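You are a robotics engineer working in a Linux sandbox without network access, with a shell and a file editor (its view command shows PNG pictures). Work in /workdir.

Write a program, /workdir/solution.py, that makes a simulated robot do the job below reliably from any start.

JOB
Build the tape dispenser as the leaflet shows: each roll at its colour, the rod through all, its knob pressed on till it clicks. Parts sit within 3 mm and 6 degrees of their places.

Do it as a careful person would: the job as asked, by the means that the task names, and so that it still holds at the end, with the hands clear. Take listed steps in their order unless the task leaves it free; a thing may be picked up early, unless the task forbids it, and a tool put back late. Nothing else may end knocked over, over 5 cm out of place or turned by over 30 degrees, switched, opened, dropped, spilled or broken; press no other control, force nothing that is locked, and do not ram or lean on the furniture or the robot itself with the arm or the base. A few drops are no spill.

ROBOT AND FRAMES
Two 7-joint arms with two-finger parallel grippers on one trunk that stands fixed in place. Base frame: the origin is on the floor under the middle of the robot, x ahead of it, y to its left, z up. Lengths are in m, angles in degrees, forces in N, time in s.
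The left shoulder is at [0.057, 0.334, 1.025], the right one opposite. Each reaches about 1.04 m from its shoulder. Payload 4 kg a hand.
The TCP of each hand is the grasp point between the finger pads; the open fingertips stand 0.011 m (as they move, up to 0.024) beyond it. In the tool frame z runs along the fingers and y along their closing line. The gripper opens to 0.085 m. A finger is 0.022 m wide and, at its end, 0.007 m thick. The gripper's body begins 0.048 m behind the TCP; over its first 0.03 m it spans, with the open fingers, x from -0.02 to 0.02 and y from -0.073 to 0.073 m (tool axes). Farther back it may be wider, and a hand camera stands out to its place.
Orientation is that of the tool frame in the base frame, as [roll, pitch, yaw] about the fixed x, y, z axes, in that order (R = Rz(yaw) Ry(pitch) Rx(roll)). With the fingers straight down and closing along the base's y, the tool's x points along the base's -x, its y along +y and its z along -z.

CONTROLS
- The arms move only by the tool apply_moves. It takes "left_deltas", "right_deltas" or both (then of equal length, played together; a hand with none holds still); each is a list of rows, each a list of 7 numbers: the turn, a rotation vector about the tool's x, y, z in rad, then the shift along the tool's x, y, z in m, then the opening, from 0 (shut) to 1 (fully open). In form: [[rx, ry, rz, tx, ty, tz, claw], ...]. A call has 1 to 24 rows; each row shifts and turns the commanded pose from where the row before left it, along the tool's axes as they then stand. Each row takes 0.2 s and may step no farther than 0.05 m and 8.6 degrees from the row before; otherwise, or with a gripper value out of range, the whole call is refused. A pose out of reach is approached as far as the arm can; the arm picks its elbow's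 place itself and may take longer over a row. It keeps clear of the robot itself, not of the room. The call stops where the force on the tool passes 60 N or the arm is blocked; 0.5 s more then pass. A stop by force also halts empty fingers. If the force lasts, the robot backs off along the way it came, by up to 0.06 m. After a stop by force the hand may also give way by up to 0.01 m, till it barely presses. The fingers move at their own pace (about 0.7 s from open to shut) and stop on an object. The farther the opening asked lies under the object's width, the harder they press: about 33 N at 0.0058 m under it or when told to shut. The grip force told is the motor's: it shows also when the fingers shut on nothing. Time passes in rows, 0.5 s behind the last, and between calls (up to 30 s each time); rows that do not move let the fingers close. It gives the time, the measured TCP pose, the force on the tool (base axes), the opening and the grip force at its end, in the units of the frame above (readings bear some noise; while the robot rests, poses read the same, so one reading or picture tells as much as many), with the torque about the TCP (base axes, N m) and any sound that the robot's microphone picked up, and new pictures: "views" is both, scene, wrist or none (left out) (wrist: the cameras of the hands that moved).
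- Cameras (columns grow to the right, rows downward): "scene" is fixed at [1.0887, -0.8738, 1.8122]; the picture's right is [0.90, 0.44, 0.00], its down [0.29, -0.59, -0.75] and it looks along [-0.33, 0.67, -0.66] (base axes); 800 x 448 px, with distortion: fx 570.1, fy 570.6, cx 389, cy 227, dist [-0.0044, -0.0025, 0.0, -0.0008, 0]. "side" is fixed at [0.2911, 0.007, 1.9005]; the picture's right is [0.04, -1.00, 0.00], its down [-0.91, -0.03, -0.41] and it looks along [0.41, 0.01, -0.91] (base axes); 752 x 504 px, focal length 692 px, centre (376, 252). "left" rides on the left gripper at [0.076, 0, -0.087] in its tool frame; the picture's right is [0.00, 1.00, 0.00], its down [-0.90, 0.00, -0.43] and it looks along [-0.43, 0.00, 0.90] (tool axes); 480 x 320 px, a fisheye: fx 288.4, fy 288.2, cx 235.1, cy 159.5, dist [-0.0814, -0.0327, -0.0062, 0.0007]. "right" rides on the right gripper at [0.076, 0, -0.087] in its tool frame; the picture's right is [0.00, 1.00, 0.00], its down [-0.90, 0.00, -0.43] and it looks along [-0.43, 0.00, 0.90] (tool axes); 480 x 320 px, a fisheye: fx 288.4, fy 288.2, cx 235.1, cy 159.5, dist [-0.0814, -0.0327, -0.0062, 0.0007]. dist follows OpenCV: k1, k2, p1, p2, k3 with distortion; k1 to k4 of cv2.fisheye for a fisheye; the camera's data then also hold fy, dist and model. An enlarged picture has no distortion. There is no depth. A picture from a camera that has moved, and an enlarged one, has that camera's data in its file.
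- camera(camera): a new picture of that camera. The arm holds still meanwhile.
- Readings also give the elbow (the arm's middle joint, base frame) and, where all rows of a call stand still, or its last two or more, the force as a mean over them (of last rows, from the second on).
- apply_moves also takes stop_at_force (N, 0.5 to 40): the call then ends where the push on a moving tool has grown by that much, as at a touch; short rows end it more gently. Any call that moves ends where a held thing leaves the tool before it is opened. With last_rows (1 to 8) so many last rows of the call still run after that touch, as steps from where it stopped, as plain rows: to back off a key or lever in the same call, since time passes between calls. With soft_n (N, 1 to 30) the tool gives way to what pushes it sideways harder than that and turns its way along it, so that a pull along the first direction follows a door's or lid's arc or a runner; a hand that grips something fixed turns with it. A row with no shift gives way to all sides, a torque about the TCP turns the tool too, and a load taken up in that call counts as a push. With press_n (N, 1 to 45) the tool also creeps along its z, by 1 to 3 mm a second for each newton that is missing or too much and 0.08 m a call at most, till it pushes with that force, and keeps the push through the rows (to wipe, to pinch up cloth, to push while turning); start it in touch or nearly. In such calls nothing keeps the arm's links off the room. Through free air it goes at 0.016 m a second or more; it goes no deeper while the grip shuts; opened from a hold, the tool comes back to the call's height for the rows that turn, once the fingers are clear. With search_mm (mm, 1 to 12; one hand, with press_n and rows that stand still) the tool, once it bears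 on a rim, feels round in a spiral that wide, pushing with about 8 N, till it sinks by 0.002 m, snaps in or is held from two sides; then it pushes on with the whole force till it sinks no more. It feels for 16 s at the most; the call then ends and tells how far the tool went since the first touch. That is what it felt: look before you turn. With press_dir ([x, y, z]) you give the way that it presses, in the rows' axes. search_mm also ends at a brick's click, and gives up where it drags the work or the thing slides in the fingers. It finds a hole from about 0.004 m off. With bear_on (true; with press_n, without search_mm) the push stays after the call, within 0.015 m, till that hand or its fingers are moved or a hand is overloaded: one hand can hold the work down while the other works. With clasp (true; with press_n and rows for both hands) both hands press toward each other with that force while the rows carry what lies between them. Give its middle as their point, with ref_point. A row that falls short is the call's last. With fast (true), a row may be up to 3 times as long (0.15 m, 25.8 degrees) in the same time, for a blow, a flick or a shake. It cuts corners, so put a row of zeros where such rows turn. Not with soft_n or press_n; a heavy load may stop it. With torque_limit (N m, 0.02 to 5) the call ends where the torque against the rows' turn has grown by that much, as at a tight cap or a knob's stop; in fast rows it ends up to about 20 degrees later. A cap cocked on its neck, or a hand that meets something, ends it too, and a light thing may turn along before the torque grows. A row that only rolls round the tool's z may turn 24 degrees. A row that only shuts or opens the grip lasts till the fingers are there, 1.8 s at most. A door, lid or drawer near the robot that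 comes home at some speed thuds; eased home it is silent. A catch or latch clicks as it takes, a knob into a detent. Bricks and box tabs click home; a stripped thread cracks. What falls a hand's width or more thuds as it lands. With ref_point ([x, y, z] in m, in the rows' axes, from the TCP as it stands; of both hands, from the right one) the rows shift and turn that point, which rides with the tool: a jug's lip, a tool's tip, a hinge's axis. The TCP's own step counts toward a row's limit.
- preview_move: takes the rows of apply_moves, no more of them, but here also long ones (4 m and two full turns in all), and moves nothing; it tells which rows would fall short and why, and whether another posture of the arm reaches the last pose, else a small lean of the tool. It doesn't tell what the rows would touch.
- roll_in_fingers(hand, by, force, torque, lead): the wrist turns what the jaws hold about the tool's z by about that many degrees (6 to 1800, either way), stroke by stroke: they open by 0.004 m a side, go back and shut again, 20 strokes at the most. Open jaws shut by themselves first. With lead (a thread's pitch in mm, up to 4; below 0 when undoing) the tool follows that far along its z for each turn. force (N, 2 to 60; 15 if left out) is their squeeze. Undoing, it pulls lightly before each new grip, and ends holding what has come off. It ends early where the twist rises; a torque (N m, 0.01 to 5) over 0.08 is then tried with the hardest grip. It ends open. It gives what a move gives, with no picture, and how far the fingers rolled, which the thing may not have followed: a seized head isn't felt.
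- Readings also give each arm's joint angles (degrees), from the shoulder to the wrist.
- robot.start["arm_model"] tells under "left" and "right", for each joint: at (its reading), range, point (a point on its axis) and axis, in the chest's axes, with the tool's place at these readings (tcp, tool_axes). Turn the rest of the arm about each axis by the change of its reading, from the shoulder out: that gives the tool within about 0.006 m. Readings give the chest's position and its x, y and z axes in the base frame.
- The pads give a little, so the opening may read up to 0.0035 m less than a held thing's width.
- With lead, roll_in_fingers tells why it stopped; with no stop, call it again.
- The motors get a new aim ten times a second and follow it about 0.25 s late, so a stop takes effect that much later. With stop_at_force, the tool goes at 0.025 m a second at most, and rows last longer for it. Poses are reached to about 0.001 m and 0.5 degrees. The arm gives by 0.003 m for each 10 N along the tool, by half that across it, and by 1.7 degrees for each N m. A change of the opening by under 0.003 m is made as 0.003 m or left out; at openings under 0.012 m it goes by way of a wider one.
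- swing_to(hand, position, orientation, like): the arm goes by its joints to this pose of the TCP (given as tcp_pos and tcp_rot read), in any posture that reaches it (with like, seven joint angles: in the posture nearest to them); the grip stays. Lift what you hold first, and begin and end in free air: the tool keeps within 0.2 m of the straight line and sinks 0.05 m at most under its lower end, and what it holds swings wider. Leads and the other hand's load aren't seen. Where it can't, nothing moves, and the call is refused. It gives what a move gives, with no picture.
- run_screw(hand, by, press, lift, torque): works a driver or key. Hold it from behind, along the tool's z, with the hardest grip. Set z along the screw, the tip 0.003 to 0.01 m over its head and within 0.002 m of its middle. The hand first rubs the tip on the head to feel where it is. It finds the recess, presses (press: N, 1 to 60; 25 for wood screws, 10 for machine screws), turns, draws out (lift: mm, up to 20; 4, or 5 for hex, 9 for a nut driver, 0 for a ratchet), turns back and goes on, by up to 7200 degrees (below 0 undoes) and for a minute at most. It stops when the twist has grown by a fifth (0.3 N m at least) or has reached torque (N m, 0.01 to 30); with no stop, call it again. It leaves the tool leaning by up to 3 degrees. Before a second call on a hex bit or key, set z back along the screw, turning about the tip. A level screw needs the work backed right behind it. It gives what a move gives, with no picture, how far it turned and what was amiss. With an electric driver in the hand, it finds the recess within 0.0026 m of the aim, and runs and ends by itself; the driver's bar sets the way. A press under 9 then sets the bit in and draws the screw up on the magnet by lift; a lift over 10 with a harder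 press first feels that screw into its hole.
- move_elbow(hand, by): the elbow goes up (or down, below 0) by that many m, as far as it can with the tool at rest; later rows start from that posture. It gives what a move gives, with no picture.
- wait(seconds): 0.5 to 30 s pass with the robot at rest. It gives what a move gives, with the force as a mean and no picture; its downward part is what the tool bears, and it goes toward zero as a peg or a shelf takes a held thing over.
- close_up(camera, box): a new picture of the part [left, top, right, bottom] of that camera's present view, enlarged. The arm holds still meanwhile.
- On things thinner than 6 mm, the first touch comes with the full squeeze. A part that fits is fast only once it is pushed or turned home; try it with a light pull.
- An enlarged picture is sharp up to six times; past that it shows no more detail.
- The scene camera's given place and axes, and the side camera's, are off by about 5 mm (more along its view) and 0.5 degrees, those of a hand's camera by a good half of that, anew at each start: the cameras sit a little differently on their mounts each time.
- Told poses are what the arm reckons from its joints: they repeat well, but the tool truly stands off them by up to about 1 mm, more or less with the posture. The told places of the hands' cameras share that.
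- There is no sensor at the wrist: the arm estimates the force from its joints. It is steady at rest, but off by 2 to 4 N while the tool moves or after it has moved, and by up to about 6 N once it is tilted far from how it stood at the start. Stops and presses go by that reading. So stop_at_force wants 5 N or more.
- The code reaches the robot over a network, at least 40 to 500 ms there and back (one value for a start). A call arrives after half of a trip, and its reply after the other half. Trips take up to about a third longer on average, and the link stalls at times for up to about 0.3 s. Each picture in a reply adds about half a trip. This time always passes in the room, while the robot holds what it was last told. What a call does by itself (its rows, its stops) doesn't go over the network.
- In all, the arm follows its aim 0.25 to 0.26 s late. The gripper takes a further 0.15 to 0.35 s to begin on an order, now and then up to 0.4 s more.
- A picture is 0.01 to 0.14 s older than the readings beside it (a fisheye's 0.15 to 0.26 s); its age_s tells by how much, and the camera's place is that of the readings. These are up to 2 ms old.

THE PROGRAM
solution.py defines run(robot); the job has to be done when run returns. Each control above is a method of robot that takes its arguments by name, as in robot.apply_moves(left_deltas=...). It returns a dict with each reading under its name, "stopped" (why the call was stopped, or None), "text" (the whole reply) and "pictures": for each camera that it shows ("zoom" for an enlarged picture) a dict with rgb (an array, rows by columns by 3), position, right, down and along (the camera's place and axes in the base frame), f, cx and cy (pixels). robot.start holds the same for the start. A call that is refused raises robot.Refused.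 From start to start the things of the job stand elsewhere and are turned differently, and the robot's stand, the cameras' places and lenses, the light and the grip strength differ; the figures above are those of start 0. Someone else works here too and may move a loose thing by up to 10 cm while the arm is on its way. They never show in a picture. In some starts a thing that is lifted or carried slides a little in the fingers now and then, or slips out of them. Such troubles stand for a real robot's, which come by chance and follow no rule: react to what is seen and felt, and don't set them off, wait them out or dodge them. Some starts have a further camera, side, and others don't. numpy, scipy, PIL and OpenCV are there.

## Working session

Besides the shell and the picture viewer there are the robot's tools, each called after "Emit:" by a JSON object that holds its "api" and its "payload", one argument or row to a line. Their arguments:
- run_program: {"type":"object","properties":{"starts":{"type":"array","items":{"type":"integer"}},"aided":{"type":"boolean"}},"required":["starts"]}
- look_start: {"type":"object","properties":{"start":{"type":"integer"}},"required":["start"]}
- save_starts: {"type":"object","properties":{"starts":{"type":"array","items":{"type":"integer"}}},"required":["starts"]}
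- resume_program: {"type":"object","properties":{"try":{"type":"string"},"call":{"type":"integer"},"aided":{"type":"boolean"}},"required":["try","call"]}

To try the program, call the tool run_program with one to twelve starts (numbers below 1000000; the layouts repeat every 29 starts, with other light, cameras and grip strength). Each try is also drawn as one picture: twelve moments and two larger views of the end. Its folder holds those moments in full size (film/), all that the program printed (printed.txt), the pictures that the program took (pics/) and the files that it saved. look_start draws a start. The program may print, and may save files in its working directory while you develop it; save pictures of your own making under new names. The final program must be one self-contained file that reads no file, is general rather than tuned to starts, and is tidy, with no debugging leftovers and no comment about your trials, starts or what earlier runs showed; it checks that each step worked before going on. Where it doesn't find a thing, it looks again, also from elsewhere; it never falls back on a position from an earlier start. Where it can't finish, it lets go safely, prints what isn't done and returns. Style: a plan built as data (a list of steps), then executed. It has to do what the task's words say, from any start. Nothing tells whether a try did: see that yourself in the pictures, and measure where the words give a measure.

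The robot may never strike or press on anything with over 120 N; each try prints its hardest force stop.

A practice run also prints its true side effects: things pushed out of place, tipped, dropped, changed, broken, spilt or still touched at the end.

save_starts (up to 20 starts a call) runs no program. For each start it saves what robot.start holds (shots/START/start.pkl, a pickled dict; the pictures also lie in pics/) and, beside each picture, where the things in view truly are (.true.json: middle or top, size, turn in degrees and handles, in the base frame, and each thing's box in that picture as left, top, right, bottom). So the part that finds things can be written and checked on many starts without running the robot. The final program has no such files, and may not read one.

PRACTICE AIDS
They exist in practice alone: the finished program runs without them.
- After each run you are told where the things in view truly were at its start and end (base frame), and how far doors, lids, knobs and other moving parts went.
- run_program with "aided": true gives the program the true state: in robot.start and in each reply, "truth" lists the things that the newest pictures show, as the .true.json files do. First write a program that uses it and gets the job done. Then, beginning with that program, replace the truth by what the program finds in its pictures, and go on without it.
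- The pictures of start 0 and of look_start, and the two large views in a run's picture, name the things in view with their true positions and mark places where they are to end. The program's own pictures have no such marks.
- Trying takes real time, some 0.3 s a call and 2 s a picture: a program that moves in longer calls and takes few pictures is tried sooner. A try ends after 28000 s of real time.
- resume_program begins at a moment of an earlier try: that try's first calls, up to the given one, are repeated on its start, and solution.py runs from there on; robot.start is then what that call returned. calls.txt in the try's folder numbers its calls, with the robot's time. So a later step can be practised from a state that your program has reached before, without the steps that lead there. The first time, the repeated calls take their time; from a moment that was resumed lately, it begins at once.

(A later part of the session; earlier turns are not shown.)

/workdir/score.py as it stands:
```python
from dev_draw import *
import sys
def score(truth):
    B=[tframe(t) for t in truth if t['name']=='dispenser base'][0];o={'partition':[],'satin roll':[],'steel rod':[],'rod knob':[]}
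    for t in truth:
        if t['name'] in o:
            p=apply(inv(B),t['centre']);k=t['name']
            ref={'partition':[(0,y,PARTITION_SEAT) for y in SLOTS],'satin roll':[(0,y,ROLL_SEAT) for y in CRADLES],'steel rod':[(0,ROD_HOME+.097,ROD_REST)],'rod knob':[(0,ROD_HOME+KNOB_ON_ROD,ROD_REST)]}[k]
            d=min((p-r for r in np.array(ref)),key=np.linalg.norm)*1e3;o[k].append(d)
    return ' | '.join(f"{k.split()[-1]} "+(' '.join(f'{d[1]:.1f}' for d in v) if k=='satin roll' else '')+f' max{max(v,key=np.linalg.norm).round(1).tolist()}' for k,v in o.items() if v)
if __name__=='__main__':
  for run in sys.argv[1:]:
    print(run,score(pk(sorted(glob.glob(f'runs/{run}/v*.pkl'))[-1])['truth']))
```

Emit:
{"api": "run_program", "payload": {
  "starts": [46,49,50,51,52,53,54,55,56,57],
  "aided": true
}}

```text
start 46: the program ran to its end; ended at 559 s after 370 calls; force stops 0; side effects: none; picture: runs/031_start46/film.png
truly, at the start (base frame, m): dispenser base middle [0.723, -0.004, 0.752], turned -101.0 degrees; partition middle [0.714, 0.359, 0.771], turned -97.0 degrees; partition middle [0.709, 0.321, 0.771], turned -97.0 degrees; partition middle [0.705, 0.283, 0.771], turned -97.0 degrees; partition middle [0.701, 0.245, 0.771], turned -97.0 degrees; partition middle [0.696, 0.208, 0.771], turned -97.0 degrees; partition middle [0.692, 0.17, 0.771], turned -97.0 degrees; satin roll middle [0.709, -0.331, 0.772], turned -96.0 degrees; satin roll middle [0.723, -0.178, 0.772], turned -96.0 degrees; satin roll middle [0.704, -0.381, 0.772], turned -96.0 degrees; satin roll middle [0.713, -0.28, 0.772], turned -96.0 degrees; satin roll middle [0.718, -0.229, 0.772], turned -96.0 degrees; steel rod middle [0.619, -0.272, 0.758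], turned 174.0 degrees; rod knob middle [0.607, 0.229, 0.755], turned -7.0 degrees; satin roll tray middle [0.675, -0.276, 0.749], turned -96.0 degrees; partition tray middle [0.668, 0.268, 0.748], turned -97.0 degrees
truly, at the end (base frame, m): dispenser base middle [0.727, -0.003, 0.752], turned -101.0 degrees; partition middle [0.711, -0.088, 0.775], turned -101.0 degrees; partition middle [0.717, -0.054, 0.775], turned -101.0 degrees; partition middle [0.724, -0.02, 0.775], turned -101.0 degrees; partition middle [0.73, 0.014, 0.775], turned -101.0 degrees; partition middle [0.737, 0.048, 0.775], turned -101.0 degrees; partition middle [0.743, 0.082, 0.775], turned -101.0 degrees; satin roll middle [0.74, 0.064, 0.782], turned -101.0 degrees; satin roll middle [0.733, 0.031, 0.782], turned -101.0 degrees; satin roll middle [0.727, -0.003, 0.782], turned -101.0 degrees; satin roll middle [0.721, -0.038, 0.782], turned -101.0 degrees; satin roll middle [0.714, -0.072, 0.782], turned -101.0 degrees; steel rod middle [0.725, -0.007, 0.785], turned 169.0 degrees; rod knob middle [0.745, 0.097, 0.785], turned -13.0 degrees; satin roll tray middle [0.675, -0.276, 0.749], turned -96.0 degrees; partition tray middle [0.668, 0.268, 0.748], turned -97.0 degrees
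The dispenser is built.

start 49: the program ran to its end; ended at 547 s after 365 calls; force stops 0; side effects: none; picture: runs/031_start49/film.png
truly, at the start (base frame, m): dispenser base middle [0.721, 0.104, 0.752], turned -85.0 degrees; partition middle [0.735, 0.46, 0.771], turned -93.0 degrees; partition middle [0.732, 0.422, 0.771], turned -93.0 degrees; partition middle [0.73, 0.384, 0.771], turned -93.0 degrees; partition middle [0.728, 0.346, 0.771], turned -93.0 degrees; partition middle [0.725, 0.308, 0.771], turned -93.0 degrees; partition middle [0.723, 0.27, 0.771], turned -93.0 degrees; satin roll middle [0.737, -0.24, 0.772], turned -88.0 degrees; satin roll middle [0.732, -0.087, 0.772], turned -88.0 degrees; satin roll middle [0.739, -0.291, 0.772], turned -88.0 degrees; satin roll middle [0.735, -0.189, 0.772], turned -88.0 degrees; satin roll middle [0.734, -0.138, 0.772], turned -88.0 degrees; steel rod middle [0.64, -0.193, 0.758], turned -178.0 degrees; rod knob middle [0.635, 0.324, 0.755], turned -3.0 degrees; partition tray middle [0.694, 0.367, 0.748], turned -93.0 degrees
truly, at the end (base frame, m): dispenser base middle [0.723, 0.102, 0.752], turned -85.0 degrees; partition middle [0.73, 0.016, 0.775], turned -85.0 degrees; partition middle [0.727, 0.051, 0.775], turned -86.0 degrees; partition middle [0.724, 0.085, 0.775], turned -85.0 degrees; partition middle [0.722, 0.12, 0.775], turned -85.0 degrees; partition middle [0.719, 0.154, 0.775], turned -85.0 degrees; partition middle [0.716, 0.189, 0.775], turned -85.0 degrees; satin roll middle [0.718, 0.172, 0.782], turned -85.0 degrees; satin roll middle [0.721, 0.138, 0.782], turned -85.0 degrees; satin roll middle [0.723, 0.102, 0.782], turned -85.0 degrees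; satin roll middle [0.726, 0.069, 0.782], turned -85.0 degrees; satin roll middle [0.729, 0.034, 0.782], turned -85.0 degrees; steel rod middle [0.722, 0.099, 0.785], turned -175.0 degrees; rod knob middle [0.714, 0.204, 0.785], turned 4.0 degrees; partition tray middle [0.694, 0.367, 0.748], turned -94.0 degrees; yellow t-shirt middle [0.778, -0.556, 0.77], its own corners (two of the hem, then the upper outer ends) [[0.767, -0.524, 0.749], [0.76, -0.55, 0.741], [0.692, -0.614, 0.741], [0.878, -0.529, 0.742]], the middle of its top edge [0.795, -0.6, 0.742], 21% lying open
The dispenser is built.

start 50: the program ran to its end; ended at 603 s after 387 calls; force stops 0; side effects: none; picture: runs/031_start50/film.png
truly, at the start (base frame, m): dispenser base middle [0.717, 0.085, 0.752], turned -74.0 degrees; partition middle [0.722, 0.454, 0.771], turned -89.0 degrees; partition middle [0.723, 0.416, 0.771], turned -89.0 degrees; partition middle [0.724, 0.378, 0.771], turned -89.0 degrees; partition middle [0.724, 0.34, 0.771], turned -89.0 degrees; partition middle [0.725, 0.302, 0.771], turned -89.0 degrees; partition middle [0.725, 0.264, 0.771], turned -89.0 degrees; satin roll middle [0.733, -0.239, 0.772], turned -80.0 degrees; satin roll middle [0.708, -0.088, 0.772], turned -80.0 degrees; satin roll middle [0.741, -0.289, 0.772], turned -80.0 degrees; satin roll middle [0.725, -0.188, 0.772], turned -80.0 degrees; satin roll middle [0.716, -0.138, 0.772], turned -80.0 degrees; steel rod middle [0.631, -0.205, 0.758], turned -170.0 degrees; rod knob middle [0.633, 0.312, 0.755], turned 1.0 degrees; satin roll tray middle [0.687, -0.195, 0.749], turned -80.0 degrees; partition tray middle [0.689, 0.359, 0.748], turned -89.0 degrees
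truly, at the end (base frame, m): dispenser base middle [0.719, 0.085, 0.752], turned -75.0 degrees; partition middle [0.742, 0.001, 0.775], turned -75.0 degrees; partition middle [0.732, 0.034, 0.775], turned -75.0 degrees; partition middle [0.723, 0.068, 0.775], turned -75.0 degrees; partition middle [0.714, 0.101, 0.775], turned -75.0 degrees; partition middle [0.705, 0.134, 0.775], turned -75.0 degrees; partition middle [0.696, 0.168, 0.775], turned -75.0 degrees; satin roll middle [0.701, 0.152, 0.782], turned -75.0 degrees; satin roll middle [0.71, 0.118, 0.782], turned -75.0 degrees; satin roll middle [0.719, 0.084, 0.782], turned -75.0 degrees; satin roll middle [0.728, 0.051, 0.782], turned -75.0 degrees; satin roll middle [0.737, 0.018, 0.782], turned -75.0 degrees; steel rod middle [0.719, 0.081, 0.785], turned -165.0 degrees; rod knob middle [0.691, 0.183, 0.785], turned -165.0 degrees; partition tray middle [0.689, 0.358, 0.748], turned -89.0 degrees; yellow t-shirt middle [0.778, -0.556, 0.77], its own corners (two of the hem, then the upper outer ends) [[0.767, -0.524, 0.749], [0.76, -0.55, 0.741], [0.692, -0.614, 0.741], [0.878, -0.529, 0.742]], the middle of its top edge [0.795, -0.6, 0.742], 21% lying open
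knob onto the rod: the knob is not where it was
The dispenser is built.

start 51: the program ran to its end; ended at 745 s after 387 calls; force stops 0; side effects: none; picture: runs/031_start51/film.png
truly, at the start (base frame, m): dispenser base middle [0.709, 0.193, 0.752], turned -111.0 degrees; partition middle [0.735, 0.555, 0.771], turned -90.0 degrees; partition middle [0.735, 0.517, 0.771], turned -90.0 degrees; partition middle [0.735, 0.479, 0.771], turned -90.0 degrees; partition middle [0.735, 0.441, 0.771], turned -90.0 degrees; partition middle [0.735, 0.403, 0.771], turned -90.0 degrees; partition middle [0.735, 0.365, 0.771], turned -90.0 degrees; satin roll middle [0.708, -0.137, 0.772], turned -91.0 degrees; satin roll middle [0.71, 0.016, 0.772], turned -91.0 degrees; satin roll middle [0.707, -0.188, 0.772], turned -91.0 degrees; satin roll middle [0.709, -0.086, 0.772], turned -91.0 degrees; satin roll middle [0.71, -0.035, 0.772], turned -91.0 degrees; steel rod middle [0.614, -0.086, 0.758], turned 179.0 degrees; rod knob middle [0.644, 0.414, 0.755], turned 0.0 degrees; partition tray middle [0.7, 0.46, 0.748], turned -90.0 degrees; yellow t-shirt middle [0.778, -0.456, 0.77], its own corners (two of the hem, then the upper outer ends) [[0.767, -0.424, 0.749], [0.76, -0.45, 0.741], [0.692, -0.514, 0.741], [0.878, -0.429, 0.742]], the middle of its top edge [0.795, -0.5, 0.742], 21% lying open
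truly, at the end (base frame, m): dispenser base middle [0.713, 0.193, 0.752], turned -110.0 degrees; partition middle [0.684, 0.112, 0.775], turned -110.0 degrees; partition middle [0.696, 0.144, 0.775], turned -110.0 degrees; partition middle [0.708, 0.177, 0.775], turned -110.0 degrees; partition middle [0.72, 0.209, 0.775], turned -110.0 degrees; partition middle [0.731, 0.242, 0.775], turned -110.0 degrees; partition middle [0.742, 0.275, 0.775], turned -110.0 degrees; satin roll middle [0.737, 0.258, 0.782], turned -110.0 degrees; satin roll middle [0.725, 0.225, 0.782], turned -110.0 degrees; satin roll middle [0.713, 0.192, 0.782], turned -110.0 degrees; satin roll middle [0.702, 0.16, 0.782], turned -110.0 degrees; satin roll middle [0.69, 0.128, 0.782], turned -110.0 degrees; steel rod middle [0.711, 0.189, 0.785], turned 160.0 degrees; rod knob middle [0.747, 0.288, 0.785], turned 160.0 degrees; partition tray middle [0.7, 0.459, 0.748], turned -90.0 degrees; yellow t-shirt middle [0.778, -0.456, 0.77], its own corners (two of the hem, then the upper outer ends) [[0.767, -0.424, 0.749], [0.76, -0.45, 0.741], [0.692, -0.514, 0.741], [0.878, -0.429, 0.742]], the middle of its top edge [0.795, -0.5, 0.742], 21% lying open
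roll onto mark 3: the yellow roll slipped out of the left hand
The dispenser is built.

start 52: the program ran to its end; ended at 652 s after 392 calls; force stops 0; side effects: none; picture: runs/031_start52/film.png
truly, at the start (base frame, m): dispenser base middle [0.721, 0.084, 0.752], turned -82.0 degrees; partition middle [0.699, 0.457, 0.771], turned -79.0 degrees; partition middle [0.707, 0.42, 0.771], turned -79.0 degrees; partition middle [0.714, 0.383, 0.771], turned -79.0 degrees; partition middle [0.722, 0.345, 0.771], turned -79.0 degrees; partition middle [0.729, 0.308, 0.771], turned -79.0 degrees; partition middle [0.737, 0.271, 0.771], turned -79.0 degrees; satin roll middle [0.742, -0.24, 0.772], turned -73.0 degrees; satin roll middle [0.697, -0.094, 0.772], turned -73.0 degrees; satin roll middle [0.757, -0.289, 0.772], turned -73.0 degrees; satin roll middle [0.727, -0.191, 0.772], turned -73.0 degrees; satin roll middle [0.712, -0.143, 0.772], turned -73.0 degrees; steel rod middle [0.636, -0.22, 0.758], turned -163.0 degrees; rod knob middle [0.637, 0.301, 0.755], turned 11.0 degrees; satin roll tray middle [0.69, -0.203, 0.749], turned -73.0 degrees
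truly, at the end (base frame, m): dispenser base middle [0.725, 0.084, 0.752], turned -82.0 degrees; partition middle [0.737, -0.001, 0.775], turned -82.0 degrees; partition middle [0.732, 0.033, 0.775], turned -82.0 degrees; partition middle [0.727, 0.067, 0.775], turned -82.0 degrees; partition middle [0.722, 0.101, 0.775], turned -82.0 degrees; partition middle [0.717, 0.136, 0.775], turned -82.0 degrees; partition middle [0.712, 0.17, 0.775], turned -82.0 degrees; satin roll middle [0.715, 0.153, 0.782], turned -82.0 degrees; satin roll middle [0.72, 0.119, 0.782], turned -82.0 degrees; satin roll middle [0.725, 0.084, 0.782], turned -82.0 degrees; satin roll middle [0.73, 0.05, 0.782], turned -82.0 degrees; satin roll middle [0.735, 0.016, 0.782], turned -82.0 degrees; steel rod middle [0.724, 0.081, 0.785], turned -172.0 degrees; rod knob middle [0.709, 0.186, 0.785], turned 8.0 degrees; partition tray middle [0.684, 0.356, 0.748], turned -78.0 degrees; yellow t-shirt middle [0.778, -0.556, 0.77], its own corners (two of the hem, then the upper outer ends) [[0.767, -0.524, 0.749], [0.76, -0.55, 0.741], [0.692, -0.614, 0.741], [0.878, -0.529, 0.742]], the middle of its top edge [0.795, -0.6, 0.742], 21% lying open
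partition into slot 3: the partition slipped out of the left hand
While clearing the left hand: the left hand did not get where it was sent
The dispenser is built.

start 53: the program ran to its end; ended at 586 s after 364 calls; force stops 0; side effects: none; picture: runs/031_start53/film.png
truly, at the start (base frame, m): dispenser base middle [0.713, 0.043, 0.752], turned -90.0 degrees; partition middle [0.721, 0.407, 0.771], turned -96.0 degrees; partition middle [0.717, 0.369, 0.771], turned -96.0 degrees; partition middle [0.713, 0.331, 0.771], turned -96.0 degrees; partition middle [0.708, 0.293, 0.771], turned -96.0 degrees; partition middle [0.704, 0.256, 0.771], turned -96.0 degrees; partition middle [0.7, 0.218, 0.771], turned -96.0 degrees; satin roll middle [0.703, -0.292, 0.772], turned -92.0 degrees; satin roll middle [0.708, -0.139, 0.772], turned -92.0 degrees; satin roll middle [0.702, -0.343, 0.772], turned -92.0 degrees; satin roll middle [0.705, -0.241, 0.772], turned -92.0 degrees; satin roll middle [0.706, -0.19, 0.772], turned -92.0 degrees; steel rod middle [0.61, -0.239, 0.758], turned 178.0 degrees; rod knob middle [0.614, 0.277, 0.755], turned -6.0 degrees; satin roll tray middle [0.666, -0.24, 0.749], turned -92.0 degrees
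truly, at the end (base frame, m): dispenser base middle [0.715, 0.043, 0.752], turned -91.0 degrees; partition middle [0.714, -0.043, 0.775], turned -91.0 degrees; partition middle [0.714, -0.009, 0.775], turned -91.0 degrees; partition middle [0.715, 0.026, 0.775], turned -91.0 degrees; partition middle [0.715, 0.06, 0.775], turned -91.0 degrees; partition middle [0.716, 0.095, 0.775], turned -91.0 degrees; partition middle [0.716, 0.13, 0.775], turned -91.0 degrees; satin roll middle [0.716, 0.112, 0.782], turned -91.0 degrees; satin roll middle [0.716, 0.077, 0.782], turned -91.0 degrees; satin roll middle [0.715, 0.043, 0.782], turned -91.0 degrees; satin roll middle [0.715, 0.009, 0.782], turned -91.0 degrees; satin roll middle [0.714, -0.025, 0.782], turned -91.0 degrees; steel rod middle [0.714, 0.039, 0.785], turned 179.0 degrees; rod knob middle [0.715, 0.145, 0.785], turned -1.0 degrees; partition tray middle [0.676, 0.315, 0.748], turned -96.0 degrees; satin roll tray middle [0.666, -0.24, 0.749], turned -92.0 degrees
The dispenser is built.

start 54: the program ran to its end; ended at 655 s after 365 calls; force stops 0; side effects: none; picture: runs/031_start54/film.png
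truly, at the start (base frame, m): dispenser base middle [0.702, 0.179, 0.752], turned -85.0 degrees; partition middle [0.717, 0.558, 0.771], turned -104.0 degrees; partition middle [0.708, 0.521, 0.771], turned -104.0 degrees; partition middle [0.698, 0.484, 0.771], turned -104.0 degrees; partition middle [0.689, 0.447, 0.771], turned -104.0 degrees; partition middle [0.68, 0.41, 0.771], turned -104.0 degrees; partition middle [0.671, 0.374, 0.771], turned -104.0 degrees; satin roll middle [0.725, -0.146, 0.772], turned -93.0 degrees; satin roll middle [0.731, 0.007, 0.772], turned -93.0 degrees; satin roll middle [0.722, -0.197, 0.772], turned -93.0 degrees; satin roll middle [0.727, -0.095, 0.772], turned -93.0 degrees; satin roll middle [0.729, -0.044, 0.772], turned -93.0 degrees; steel rod middle [0.632, -0.092, 0.758], turned 177.0 degrees; rod knob middle [0.594, 0.443, 0.755], turned -14.0 degrees; partition tray middle [0.66, 0.474, 0.748], turned -104.0 degrees; satin roll tray middle [0.688, -0.093, 0.749], turned -93.0 degrees
truly, at the end (base frame, m): dispenser base middle [0.705, 0.179, 0.752], turned -84.0 degrees; partition middle [0.713, 0.093, 0.775], turned -84.0 degrees; partition middle [0.71, 0.127, 0.775], turned -84.0 degrees; partition middle [0.707, 0.162, 0.775], turned -84.0 degrees; partition middle [0.703, 0.196, 0.775], turned -84.0 degrees; partition middle [0.7, 0.23, 0.775], turned -84.0 degrees; partition middle [0.696, 0.265, 0.775], turned -84.0 degrees; satin roll middle [0.698, 0.247, 0.782], turned -84.0 degrees; satin roll middle [0.701, 0.213, 0.782], turned -84.0 degrees; satin roll middle [0.705, 0.178, 0.782], turned -84.0 degrees; satin roll middle [0.708, 0.145, 0.782], turned -84.0 degrees; satin roll middle [0.712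, 0.11, 0.782], turned -84.0 degrees; steel rod middle [0.704, 0.175, 0.785], turned -175.0 degrees; rod knob middle [0.694, 0.281, 0.785], turned 5.0 degrees; partition tray middle [0.66, 0.473, 0.748], turned -104.0 degrees; yellow t-shirt middle [0.778, -0.456, 0.77], its own corners (two of the hem, then the upper outer ends) [[0.767, -0.424, 0.749], [0.76, -0.45, 0.741], [0.692, -0.514, 0.741], [0.878, -0.429, 0.742]], the middle of its top edge [0.795, -0.5, 0.742], 21% lying open
The dispenser is built.

start 55: the program ran to its end; ended at 686 s after 388 calls; force stops 0; side effects: none; picture: runs/031_start55/film.png
truly, at the start (base frame, m): dispenser base middle [0.748, 0.005, 0.752], turned -87.0 degrees; partition middle [0.719, 0.353, 0.771], turned -90.0 degrees; partition middle [0.719, 0.315, 0.771], turned -90.0 degrees; partition middle [0.719, 0.277, 0.771], turned -90.0 degrees; partition middle [0.719, 0.239, 0.771], turned -90.0 degrees; partition middle [0.718, 0.201, 0.771], turned -90.0 degrees; partition middle [0.718, 0.163, 0.771], turned -90.0 degrees; satin roll middle [0.704, -0.326, 0.772], turned -89.0 degrees; satin roll middle [0.701, -0.173, 0.772], turned -89.0 degrees; satin roll middle [0.706, -0.377, 0.772], turned -89.0 degrees; satin roll middle [0.703, -0.275, 0.772], turned -89.0 degrees; satin roll middle [0.702, -0.224, 0.772], turned -89.0 degrees; steel rod middle [0.608, -0.278, 0.758], turned -179.0 degrees; rod knob middle [0.627, 0.212, 0.755], turned 0.0 degrees; satin roll tray middle [0.665, -0.275, 0.749], turned -89.0 degrees
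truly, at the end (base frame, m): dispenser base middle [0.753, 0.005, 0.752], turned -88.0 degrees; partition middle [0.755, -0.082, 0.775], turned -88.0 degrees; partition middle [0.754, -0.047, 0.775], turned -88.0 degrees; partition middle [0.753, -0.012, 0.775], turned -88.0 degrees; partition middle [0.752, 0.022, 0.775], turned -88.0 degrees; partition middle [0.751, 0.056, 0.775], turned -88.0 degrees; partition middle [0.749, 0.091, 0.775], turned -88.0 degrees; satin roll middle [0.75, 0.074, 0.782], turned -88.0 degrees; satin roll middle [0.752, 0.04, 0.782], turned -88.0 degrees; satin roll middle [0.753, 0.004, 0.782], turned -88.0 degrees; satin roll middle [0.754, -0.03, 0.782], turned -88.0 degrees; satin roll middle [0.755, -0.064, 0.782], turned -88.0 degrees; steel rod middle [0.751, 0.001, 0.785], turned -178.0 degrees; rod knob middle [0.748, 0.107, 0.785], turned 1.0 degrees; satin roll tray middle [0.664, -0.275, 0.749], turned -89.0 degrees; partition tray middle [0.684, 0.258, 0.748], turned -90.0 degrees
The dispenser is built.

start 56: the program ran to its end; ended at 601 s after 389 calls; force stops 0; side effects: none; picture: runs/031_start56/film.png
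truly, at the start (base frame, m): dispenser base middle [0.74, 0.104, 0.752], turned -87.0 degrees; partition middle [0.735, 0.455, 0.771], turned -90.0 degrees; partition middle [0.735, 0.417, 0.771], turned -90.0 degrees; partition middle [0.735, 0.379, 0.771], turned -90.0 degrees; partition middle [0.735, 0.341, 0.771], turned -90.0 degrees; partition middle [0.735, 0.303, 0.771], turned -90.0 degrees; partition middle [0.735, 0.265, 0.771], turned -90.0 degrees; satin roll middle [0.734, -0.235, 0.772], turned -84.0 degrees; satin roll middle [0.717, -0.083, 0.772], turned -84.0 degrees; satin roll middle [0.74, -0.286, 0.772], turned -84.0 degrees; satin roll middle [0.729, -0.184, 0.772], turned -84.0 degrees; satin roll middle [0.723, -0.134, 0.772], turned -84.0 degrees; steel rod middle [0.634, -0.196, 0.758], turned -174.0 degrees; rod knob middle [0.643, 0.314, 0.755], turned 0.0 degrees; partition tray middle [0.7, 0.36, 0.748], turned -90.0 degrees; satin roll tray middle [0.69, -0.189, 0.749], turned -84.0 degrees
truly, at the end (base frame, m): dispenser base middle [0.745, 0.104, 0.752], turned -87.0 degrees; partition middle [0.75, 0.018, 0.775], turned -87.0 degrees; partition middle [0.748, 0.053, 0.775], turned -87.0 degrees; partition middle [0.746, 0.087, 0.775], turned -87.0 degrees; partition middle [0.744, 0.122, 0.775], turned -87.0 degrees; partition middle [0.743, 0.156, 0.775], turned -87.0 degrees; partition middle [0.741, 0.191, 0.775], turned -87.0 degrees; satin roll middle [0.741, 0.173, 0.782], turned -87.0 degrees; satin roll middle [0.743, 0.139, 0.782], turned -87.0 degrees; satin roll middle [0.745, 0.104, 0.782], turned -87.0 degrees; satin roll middle [0.747, 0.069, 0.782], turned -87.0 degrees; satin roll middle [0.749, 0.035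, 0.782], turned -87.0 degrees; steel rod middle [0.744, 0.101, 0.785], turned -177.0 degrees; rod knob middle [0.739, 0.207, 0.785], turned 3.0 degrees; partition tray middle [0.7, 0.36, 0.748], turned -90.0 degrees; yellow t-shirt middle [0.778, -0.556, 0.77], its own corners (two of the hem, then the upper outer ends) [[0.767, -0.524, 0.749], [0.76, -0.55, 0.741], [0.692, -0.614, 0.741], [0.878, -0.529, 0.742]], the middle of its top edge [0.795, -0.6, 0.742], 21% lying open
knob onto the rod: the knob is not where it was
The dispenser is built.

start 57: the program ran to its end; ended at 584 s after 373 calls; force stops 0; side effects: none; picture: runs/031_start57/film.png
truly, at the start (base frame, m): dispenser base middle [0.763, 0.094, 0.752], turned -102.0 degrees; partition middle [0.723, 0.452, 0.771], turned -88.0 degrees; partition middle [0.724, 0.414, 0.771], turned -88.0 degrees; partition middle [0.725, 0.376, 0.771], turned -88.0 degrees; partition middle [0.726, 0.338, 0.771], turned -88.0 degrees; partition middle [0.727, 0.3, 0.771], turned -88.0 degrees; partition middle [0.728, 0.262, 0.771], turned -88.0 degrees; satin roll middle [0.72, -0.228, 0.772], turned -93.0 degrees; satin roll middle [0.729, -0.076, 0.772], turned -93.0 degrees; satin roll middle [0.717, -0.279, 0.772], turned -93.0 degrees; satin roll middle [0.723, -0.177, 0.772], turned -93.0 degrees; satin roll middle [0.726, -0.126, 0.772], turned -93.0 degrees; steel rod middle [0.628, -0.173, 0.758], turned 177.0 degrees; rod knob middle [0.635, 0.308, 0.755], turned 1.0 degrees; satin roll tray middle [0.685, -0.175, 0.749], turned -93.0 degrees
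truly, at the end (base frame, m): dispenser base middle [0.766, 0.093, 0.752], turned -102.0 degrees; partition middle [0.748, 0.009, 0.775], turned -102.0 degrees; partition middle [0.755, 0.043, 0.775], turned -102.0 degrees; partition middle [0.762, 0.076, 0.775], turned -102.0 degrees; partition middle [0.77, 0.11, 0.775], turned -102.0 degrees; partition middle [0.777, 0.144, 0.775], turned -102.0 degrees; partition middle [0.784, 0.178, 0.775], turned -102.0 degrees; satin roll middle [0.781, 0.161, 0.782], turned -102.0 degrees; satin roll middle [0.774, 0.127, 0.782], turned -102.0 degrees; satin roll middle [0.766, 0.092, 0.782], turned -102.0 degrees; satin roll middle [0.759, 0.059, 0.782], turned -102.0 degrees; satin roll middle [0.752, 0.026, 0.782], turned -102.0 degrees; steel rod middle [0.764, 0.09, 0.785], turned 168.0 degrees; rod knob middle [0.787, 0.193, 0.785], turned 168.0 degrees; partition tray middle [0.691, 0.355, 0.748], turned -88.0 degrees; yellow t-shirt middle [0.778, -0.556, 0.77], its own corners (two of the hem, then the upper outer ends) [[0.767, -0.524, 0.749], [0.76, -0.55, 0.741], [0.692, -0.614, 0.741], [0.878, -0.529, 0.742]], the middle of its top edge [0.795, -0.6, 0.742], 21% lying open
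The dispenser is built.
```

```bash
cd /workdir && cp -r src src_031 && ls && ls runs | tail -15 && cat mk.sh && python score.py 031_start{46,49,50,51,52,53,54,55,56,57} 2>&1 | tail -40
```

```text
__pycache__
dev_draw.py
dev_ik.py
dev_load.py
dev_shape.py
dev_src.py
dev_tail.py
ed.py
exp10.py
exp11.py
exp12.py
exp3.py
exp4.py
exp5.py
exp6.py
exp7.py
exp8.py
exp9.py
exp_lib.py
lg.sh
lgs.sh
mk.sh
mont.py
pics
runs
score.py
shots
show.py
solution.py
src
src_017
src_022
src_024
src_028
src_029
src_031
src_old
start0
t1.py
t_base.py
t_base2.py
t_col.py
t_dbg.py
t_edge.py
t_exam.py
t_fing.py
t_fits.py
t_hole.py
t_inv.py
t_load.py
t_marks.py
t_ov.py
t_q.py
t_reach.py
t_rim.py
t_rod.py
t_rod2.py
t_rod3.py
t_rod4.py
t_rod5.py
t_rod6.py
t_rod7.py
t_roll.py
t_search.py
t_state.py
t_trace.py
t_v.py
tmp
trk.py
030_start44
030_start45
030_start46
030_start47
030_start48
031_start46
031_start49
031_start50
031_start51
031_start52
031_start53
031_start54
031_start55
031_start56
031_start57
#!/bin/sh
cd /workdir; cat src/[0-9]*.py > solution.py; [ "$1" = final ] || cat dev_tail.py $1 >> solution.py; python -m py_compile solution.py && wc -l solution.py
031_start46 partition  max[0.5, 0.3, 0.0] | roll -1.2 -0.2 0.0 -0.8 -0.8 max[-0.0, -1.2, 0.0] | rod  max[-1.2, -1.6, 0.0] | knob  max[-1.4, -1.7, 0.0]
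031_start49 partition  max[-0.5, 0.9, 0.0] | roll 0.8 1.3 0.0 1.6 1.1 max[1.1, 1.3, 0.0] | rod  max[-1.3, -0.2, 0.0] | knob  max[-0.1, -0.9, 0.0]
031_start50 partition  max[-0.8, -1.1, 0.0] | roll -0.0 -0.5 -1.0 -0.5 0.0 max[-0.3, -1.0, 0.0] | rod  max[-1.0, -1.1, 0.0] | knob  max[-1.7, -1.3, 0.0]
031_start51 partition  max[1.1, 0.1, 0.0] | roll -0.1 -0.5 -0.9 -0.1 0.5 max[0.3, -0.9, 0.0] | rod  max[-0.5, -1.7, 0.0] | knob  max[-0.5, -2.4, 0.0]
031_start52 partition  max[-0.9, 0.2, 0.0] | roll 0.3 0.7 -0.0 0.3 0.7 max[0.4, 0.7, 0.0] | rod  max[-1.4, -0.1, 0.0] | knob  max[-1.6, -0.0, 0.0]
031_start53 partition  max[0.5, 0.7, 0.0] | roll -0.4 -0.7 0.0 0.7 1.4 max[0.2, 1.4, 0.0] | rod  max[-0.9, -1.3, 0.0] | knob  max[-1.8, -1.3, 0.0]
031_start54 partition  max[-1.0, 0.4, 0.0] | roll -1.0 -0.5 -1.0 0.6 0.0 max[0.1, -1.0, 0.0] | rod  max[-1.4, -1.1, 0.0] | knob  max[-0.3, -0.7, 0.0]
031_start55 partition  max[-1.0, -0.7, 0.0] | roll -0.3 0.3 -1.0 -0.3 0.4 max[-0.0, -1.0, 0.0] | rod  max[-2.1, -1.2, 0.0] | knob  max[-1.4, -1.1, 0.0]
031_start56 partition  max[0.3, 1.0, 0.0] | roll -0.3 0.4 0.0 -0.4 0.3 max[0.4, 0.3, 0.0] | rod  max[-1.2, -0.2, 0.0] | knob  max[-0.6, -0.1, 0.0]
031_start57 partition  max[-0.4, 0.9, 0.0] | roll 0.2 0.2 -1.0 -0.0 1.0 max[0.2, -1.0, 0.0] | rod  max[-1.3, -0.6, 0.0] | knob  max[-0.3, -1.1, 0.0]
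```

```bash
cd /workdir && cat runs/031_start52/printed.txt | head -60; grep -n -i -B12 -A25 "did not get where" runs/031_start52/log.txt | cut -c1-220 | head -120
```

```text
partition into slot 3: the partition slipped out of the left hand
While clearing the left hand: the left hand did not get where it was sent
The dispenser is built.
111-  #84 f34 v[31] offset partition 0.99/0.97/139 d [-0.   0.1 -1.1 -0.  -1.2  0.3] err [-0.4 -0.2 -1.2] yaw 0.1 tilt 0
112-STEP #84 partition into slot 3
113-    #85 t154.7 apply l p [717.4 345.6 854.3] F [1.6, -1.2, 0.0] w 0.0243 q [  1  44   2  80   4  36 -14]
114-  #86 f35 v[32] pick_up partition 0.98/0.69/138 d [ 1.1 -0.8 -0.8 -0.2 -0.6  1.1] err [-0.5  0.1 -0.8] yaw 0.6 tilt 0
115-    #87 t156.7 apply l p [718.1 344.6 843.6] F [0.2, -0.1, 1.8] w 0.0243 q [  2  45   2  81   4  33 -15]
116-    #88 t159.4 feel l p [718.2 344.2 797.8] F [0.4, 0.2, 1.8] w 0.0243 q [  2  49   3  83   4  28 -15]
117-  #89 f36 v[33] has_stayed partition 0.97/0.61/142 d [ 0.3  0.   0.3  0.3 -1.1 -0.2] err [-0.2  0.3 -0.5] yaw 0.4 tilt 0
118-    #90 t161.4 apply l p [718.3 344.1 798.1] F [0.6, 0.1, 1.9] w 0.0059 q [  2  49   3  83   4  28 -16]
119-    #91 t163.2 apply l p [718.3 344.  823.8] F [1.1, -0.8, 3.1] w 0.0 q [  2  47   3  82   4  31 -16]
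120-SAY partition into slot 3: the partition slipped out of the left hand
121-  state 1
122-    #92 t164.3 apply l p [717.9 344.2 833.5] F [1.6, -0.3, -0.1] w 0.0 q [  2  46   3  82   4  32 -16] stopped in row 1 (left hand): the held thing left the tool; the commanded pose is now the measured one
123:SAY While clearing the left hand: the left hand did not get where it was sent
124-    #93 t165.8 apply l p [718.3 344.1 850.8] F [1.2, -0.7, 1.5] w 0.0 q [  2  45   3  81   4  34 -15]
125-    #94 t167.8 apply l p [643.  347.2 928. ] F [2.8, -0.5, 1.3] w 0.0 q [-6 29 -6 98  4 29 -2]
126-  #95 search v[34] partition 1.5s 0.87 [723 345 769  -2  -2  12] err [ 0.4  0.4 -2.3] y| 0.82 [726 347 794 143  12 -96] err [ 2.8  1.9 22.7] y|
127-    #96 t171.1 apply l p [647.3 346.8 916.3] F [2.7, -1.2, 2.8] w 0.0 q [-6 30 -6 99  4 26 -2]
128-    #98 t173.6 apply l p [662.6 478.1 850.3] F [0.3, -0.8, 1.2] w 0.0 q [-25  41 -12  92   3  26  15]
129-    #100 t176.1 apply l p [649.8 347.3 849.6] F [1.1, 0.2, 1.3] w 0.0 q [ -4  35  -2 109   1   4   1]
130-    #102 t178.6 apply l p [662.7 216.7 850.5] F [2.4, 1.2, 1.8] w 0.0 q [ 19  39   9  94  -2  24 -11]
131-    #104 t181.5 apply l p [732.5 347.8 872.5] F [-0.3, -1.8, 1.5] w 0.0 q [ 0 60  4 40 -4 80  3]
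132-  #105 search v[35, 36, 37, 38, 39] partition 5.3s 0.76 [ 722  344  771   17 -177    3] err [-0.9 -1.1  0.3] y| 0.73 [721 344 779 -18 178  -1] err [-1.6 -0.6  8.3] y|
133-  #105 f37 v[35, 36, 37, 38, 39] best_fit partition 0.99/0.97/79 d [-0.7  0.3  0.2 -1.7 -2.5 -0.3] err [-0.2 -0.6  0.1] yaw -0.5 tilt 0
134-  #105 f38 v[35, 36, 37, 38, 39] best_fit partition 0.99/0.97/79 d [-1.1 -0.1  8.2 -1.2  1.4 -0.1] err [-0.2 -0.6  0.1] yaw -0.5 tilt 0
135-  #105 f39 v[35, 36, 37, 38, 39] best_fit partition 0.90/0.60/62 d [-14.3   0.5  -1.3   0.2   0.5  -1.7] err [ 7.5  0.9 -7.9] yaw -0.4 tilt 0
136-  #105 f40 v[35, 36, 37, 38, 39] best_fit partition 0.99/0.95/78 d [-0.7 -0.9  2.4  2.   1.6 -0.2] err [-0.2 -0.6  0.1] yaw -0.5 tilt 0
137-  #105 f41 v[35, 36, 37, 38, 39] best_fit partition 0.99/0.97/79 d [-0.7  0.3 -2.1 -0.1  0.  -0.3] err [-0.2 -0.6  0.1] yaw -0.5 tilt 0
138-  #105 f42 v[35, 36, 37, 38, 39] best_fit partition 0.99/0.96/79 d [-0.  0.  0.  0. -0.  0.] err [-0.2 -0.6  0.1] yaw -0.5 tilt 0
139-  hole 0.15
140-  hole 0.81
141-    #106 t190.3 apply l p [719.9 343.5 854.3] F [1.6, 0.5, 2.6] w 0.024 q [ 6 45  9 79 -4 37 -9]
142-  #107 f43 v[40] pick_up partition 0.99/0.83/139 d [-0.1 -0.3 -1.  -0.4 -0.4  0.1] err [-0.2 -0.9 -1. ] yaw -0.4 tilt 0
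143-    #108 t192.2 apply l p [719.1 344.2 843.5] F [0.9, -0.5, 0.1] w 0.024 q [ 6 46  9 81 -4 34 -9]
144-    #109 t195.0 feel l p [719.  343.2 798. ] F [1.4, 0.1, 2.0] w 0.024 q [ 5 49  8 83 -5 28 -9]
145-  #110 f44 v[41] has_stayed partition 0.97/0.64/148 d [-0.4  0.2  0.   0.3 -0.6 -0.1] err [-0.7 -0.7 -0.9] yaw -0.5 tilt 0
146-    #111 t197.0 apply l p [719.2 343.2 798.3] F [1.4, 0.3, 1.8] w 0.0059 q [ 5 49  8 83 -5 28 -9]
147-    #112 t198.7 apply l p [719.1 343.3 823.3] F [1.1, -0.1, -1.3] w 0.0059 q [ 5 47  9 82 -4 31 -9]
148-    #113 t200.7 apply l p [718.9 343.3 879.8] F [1.7, -1.0, 1.0] w 0.0059 q [ 6 43  9 79 -4 38 -9]
```

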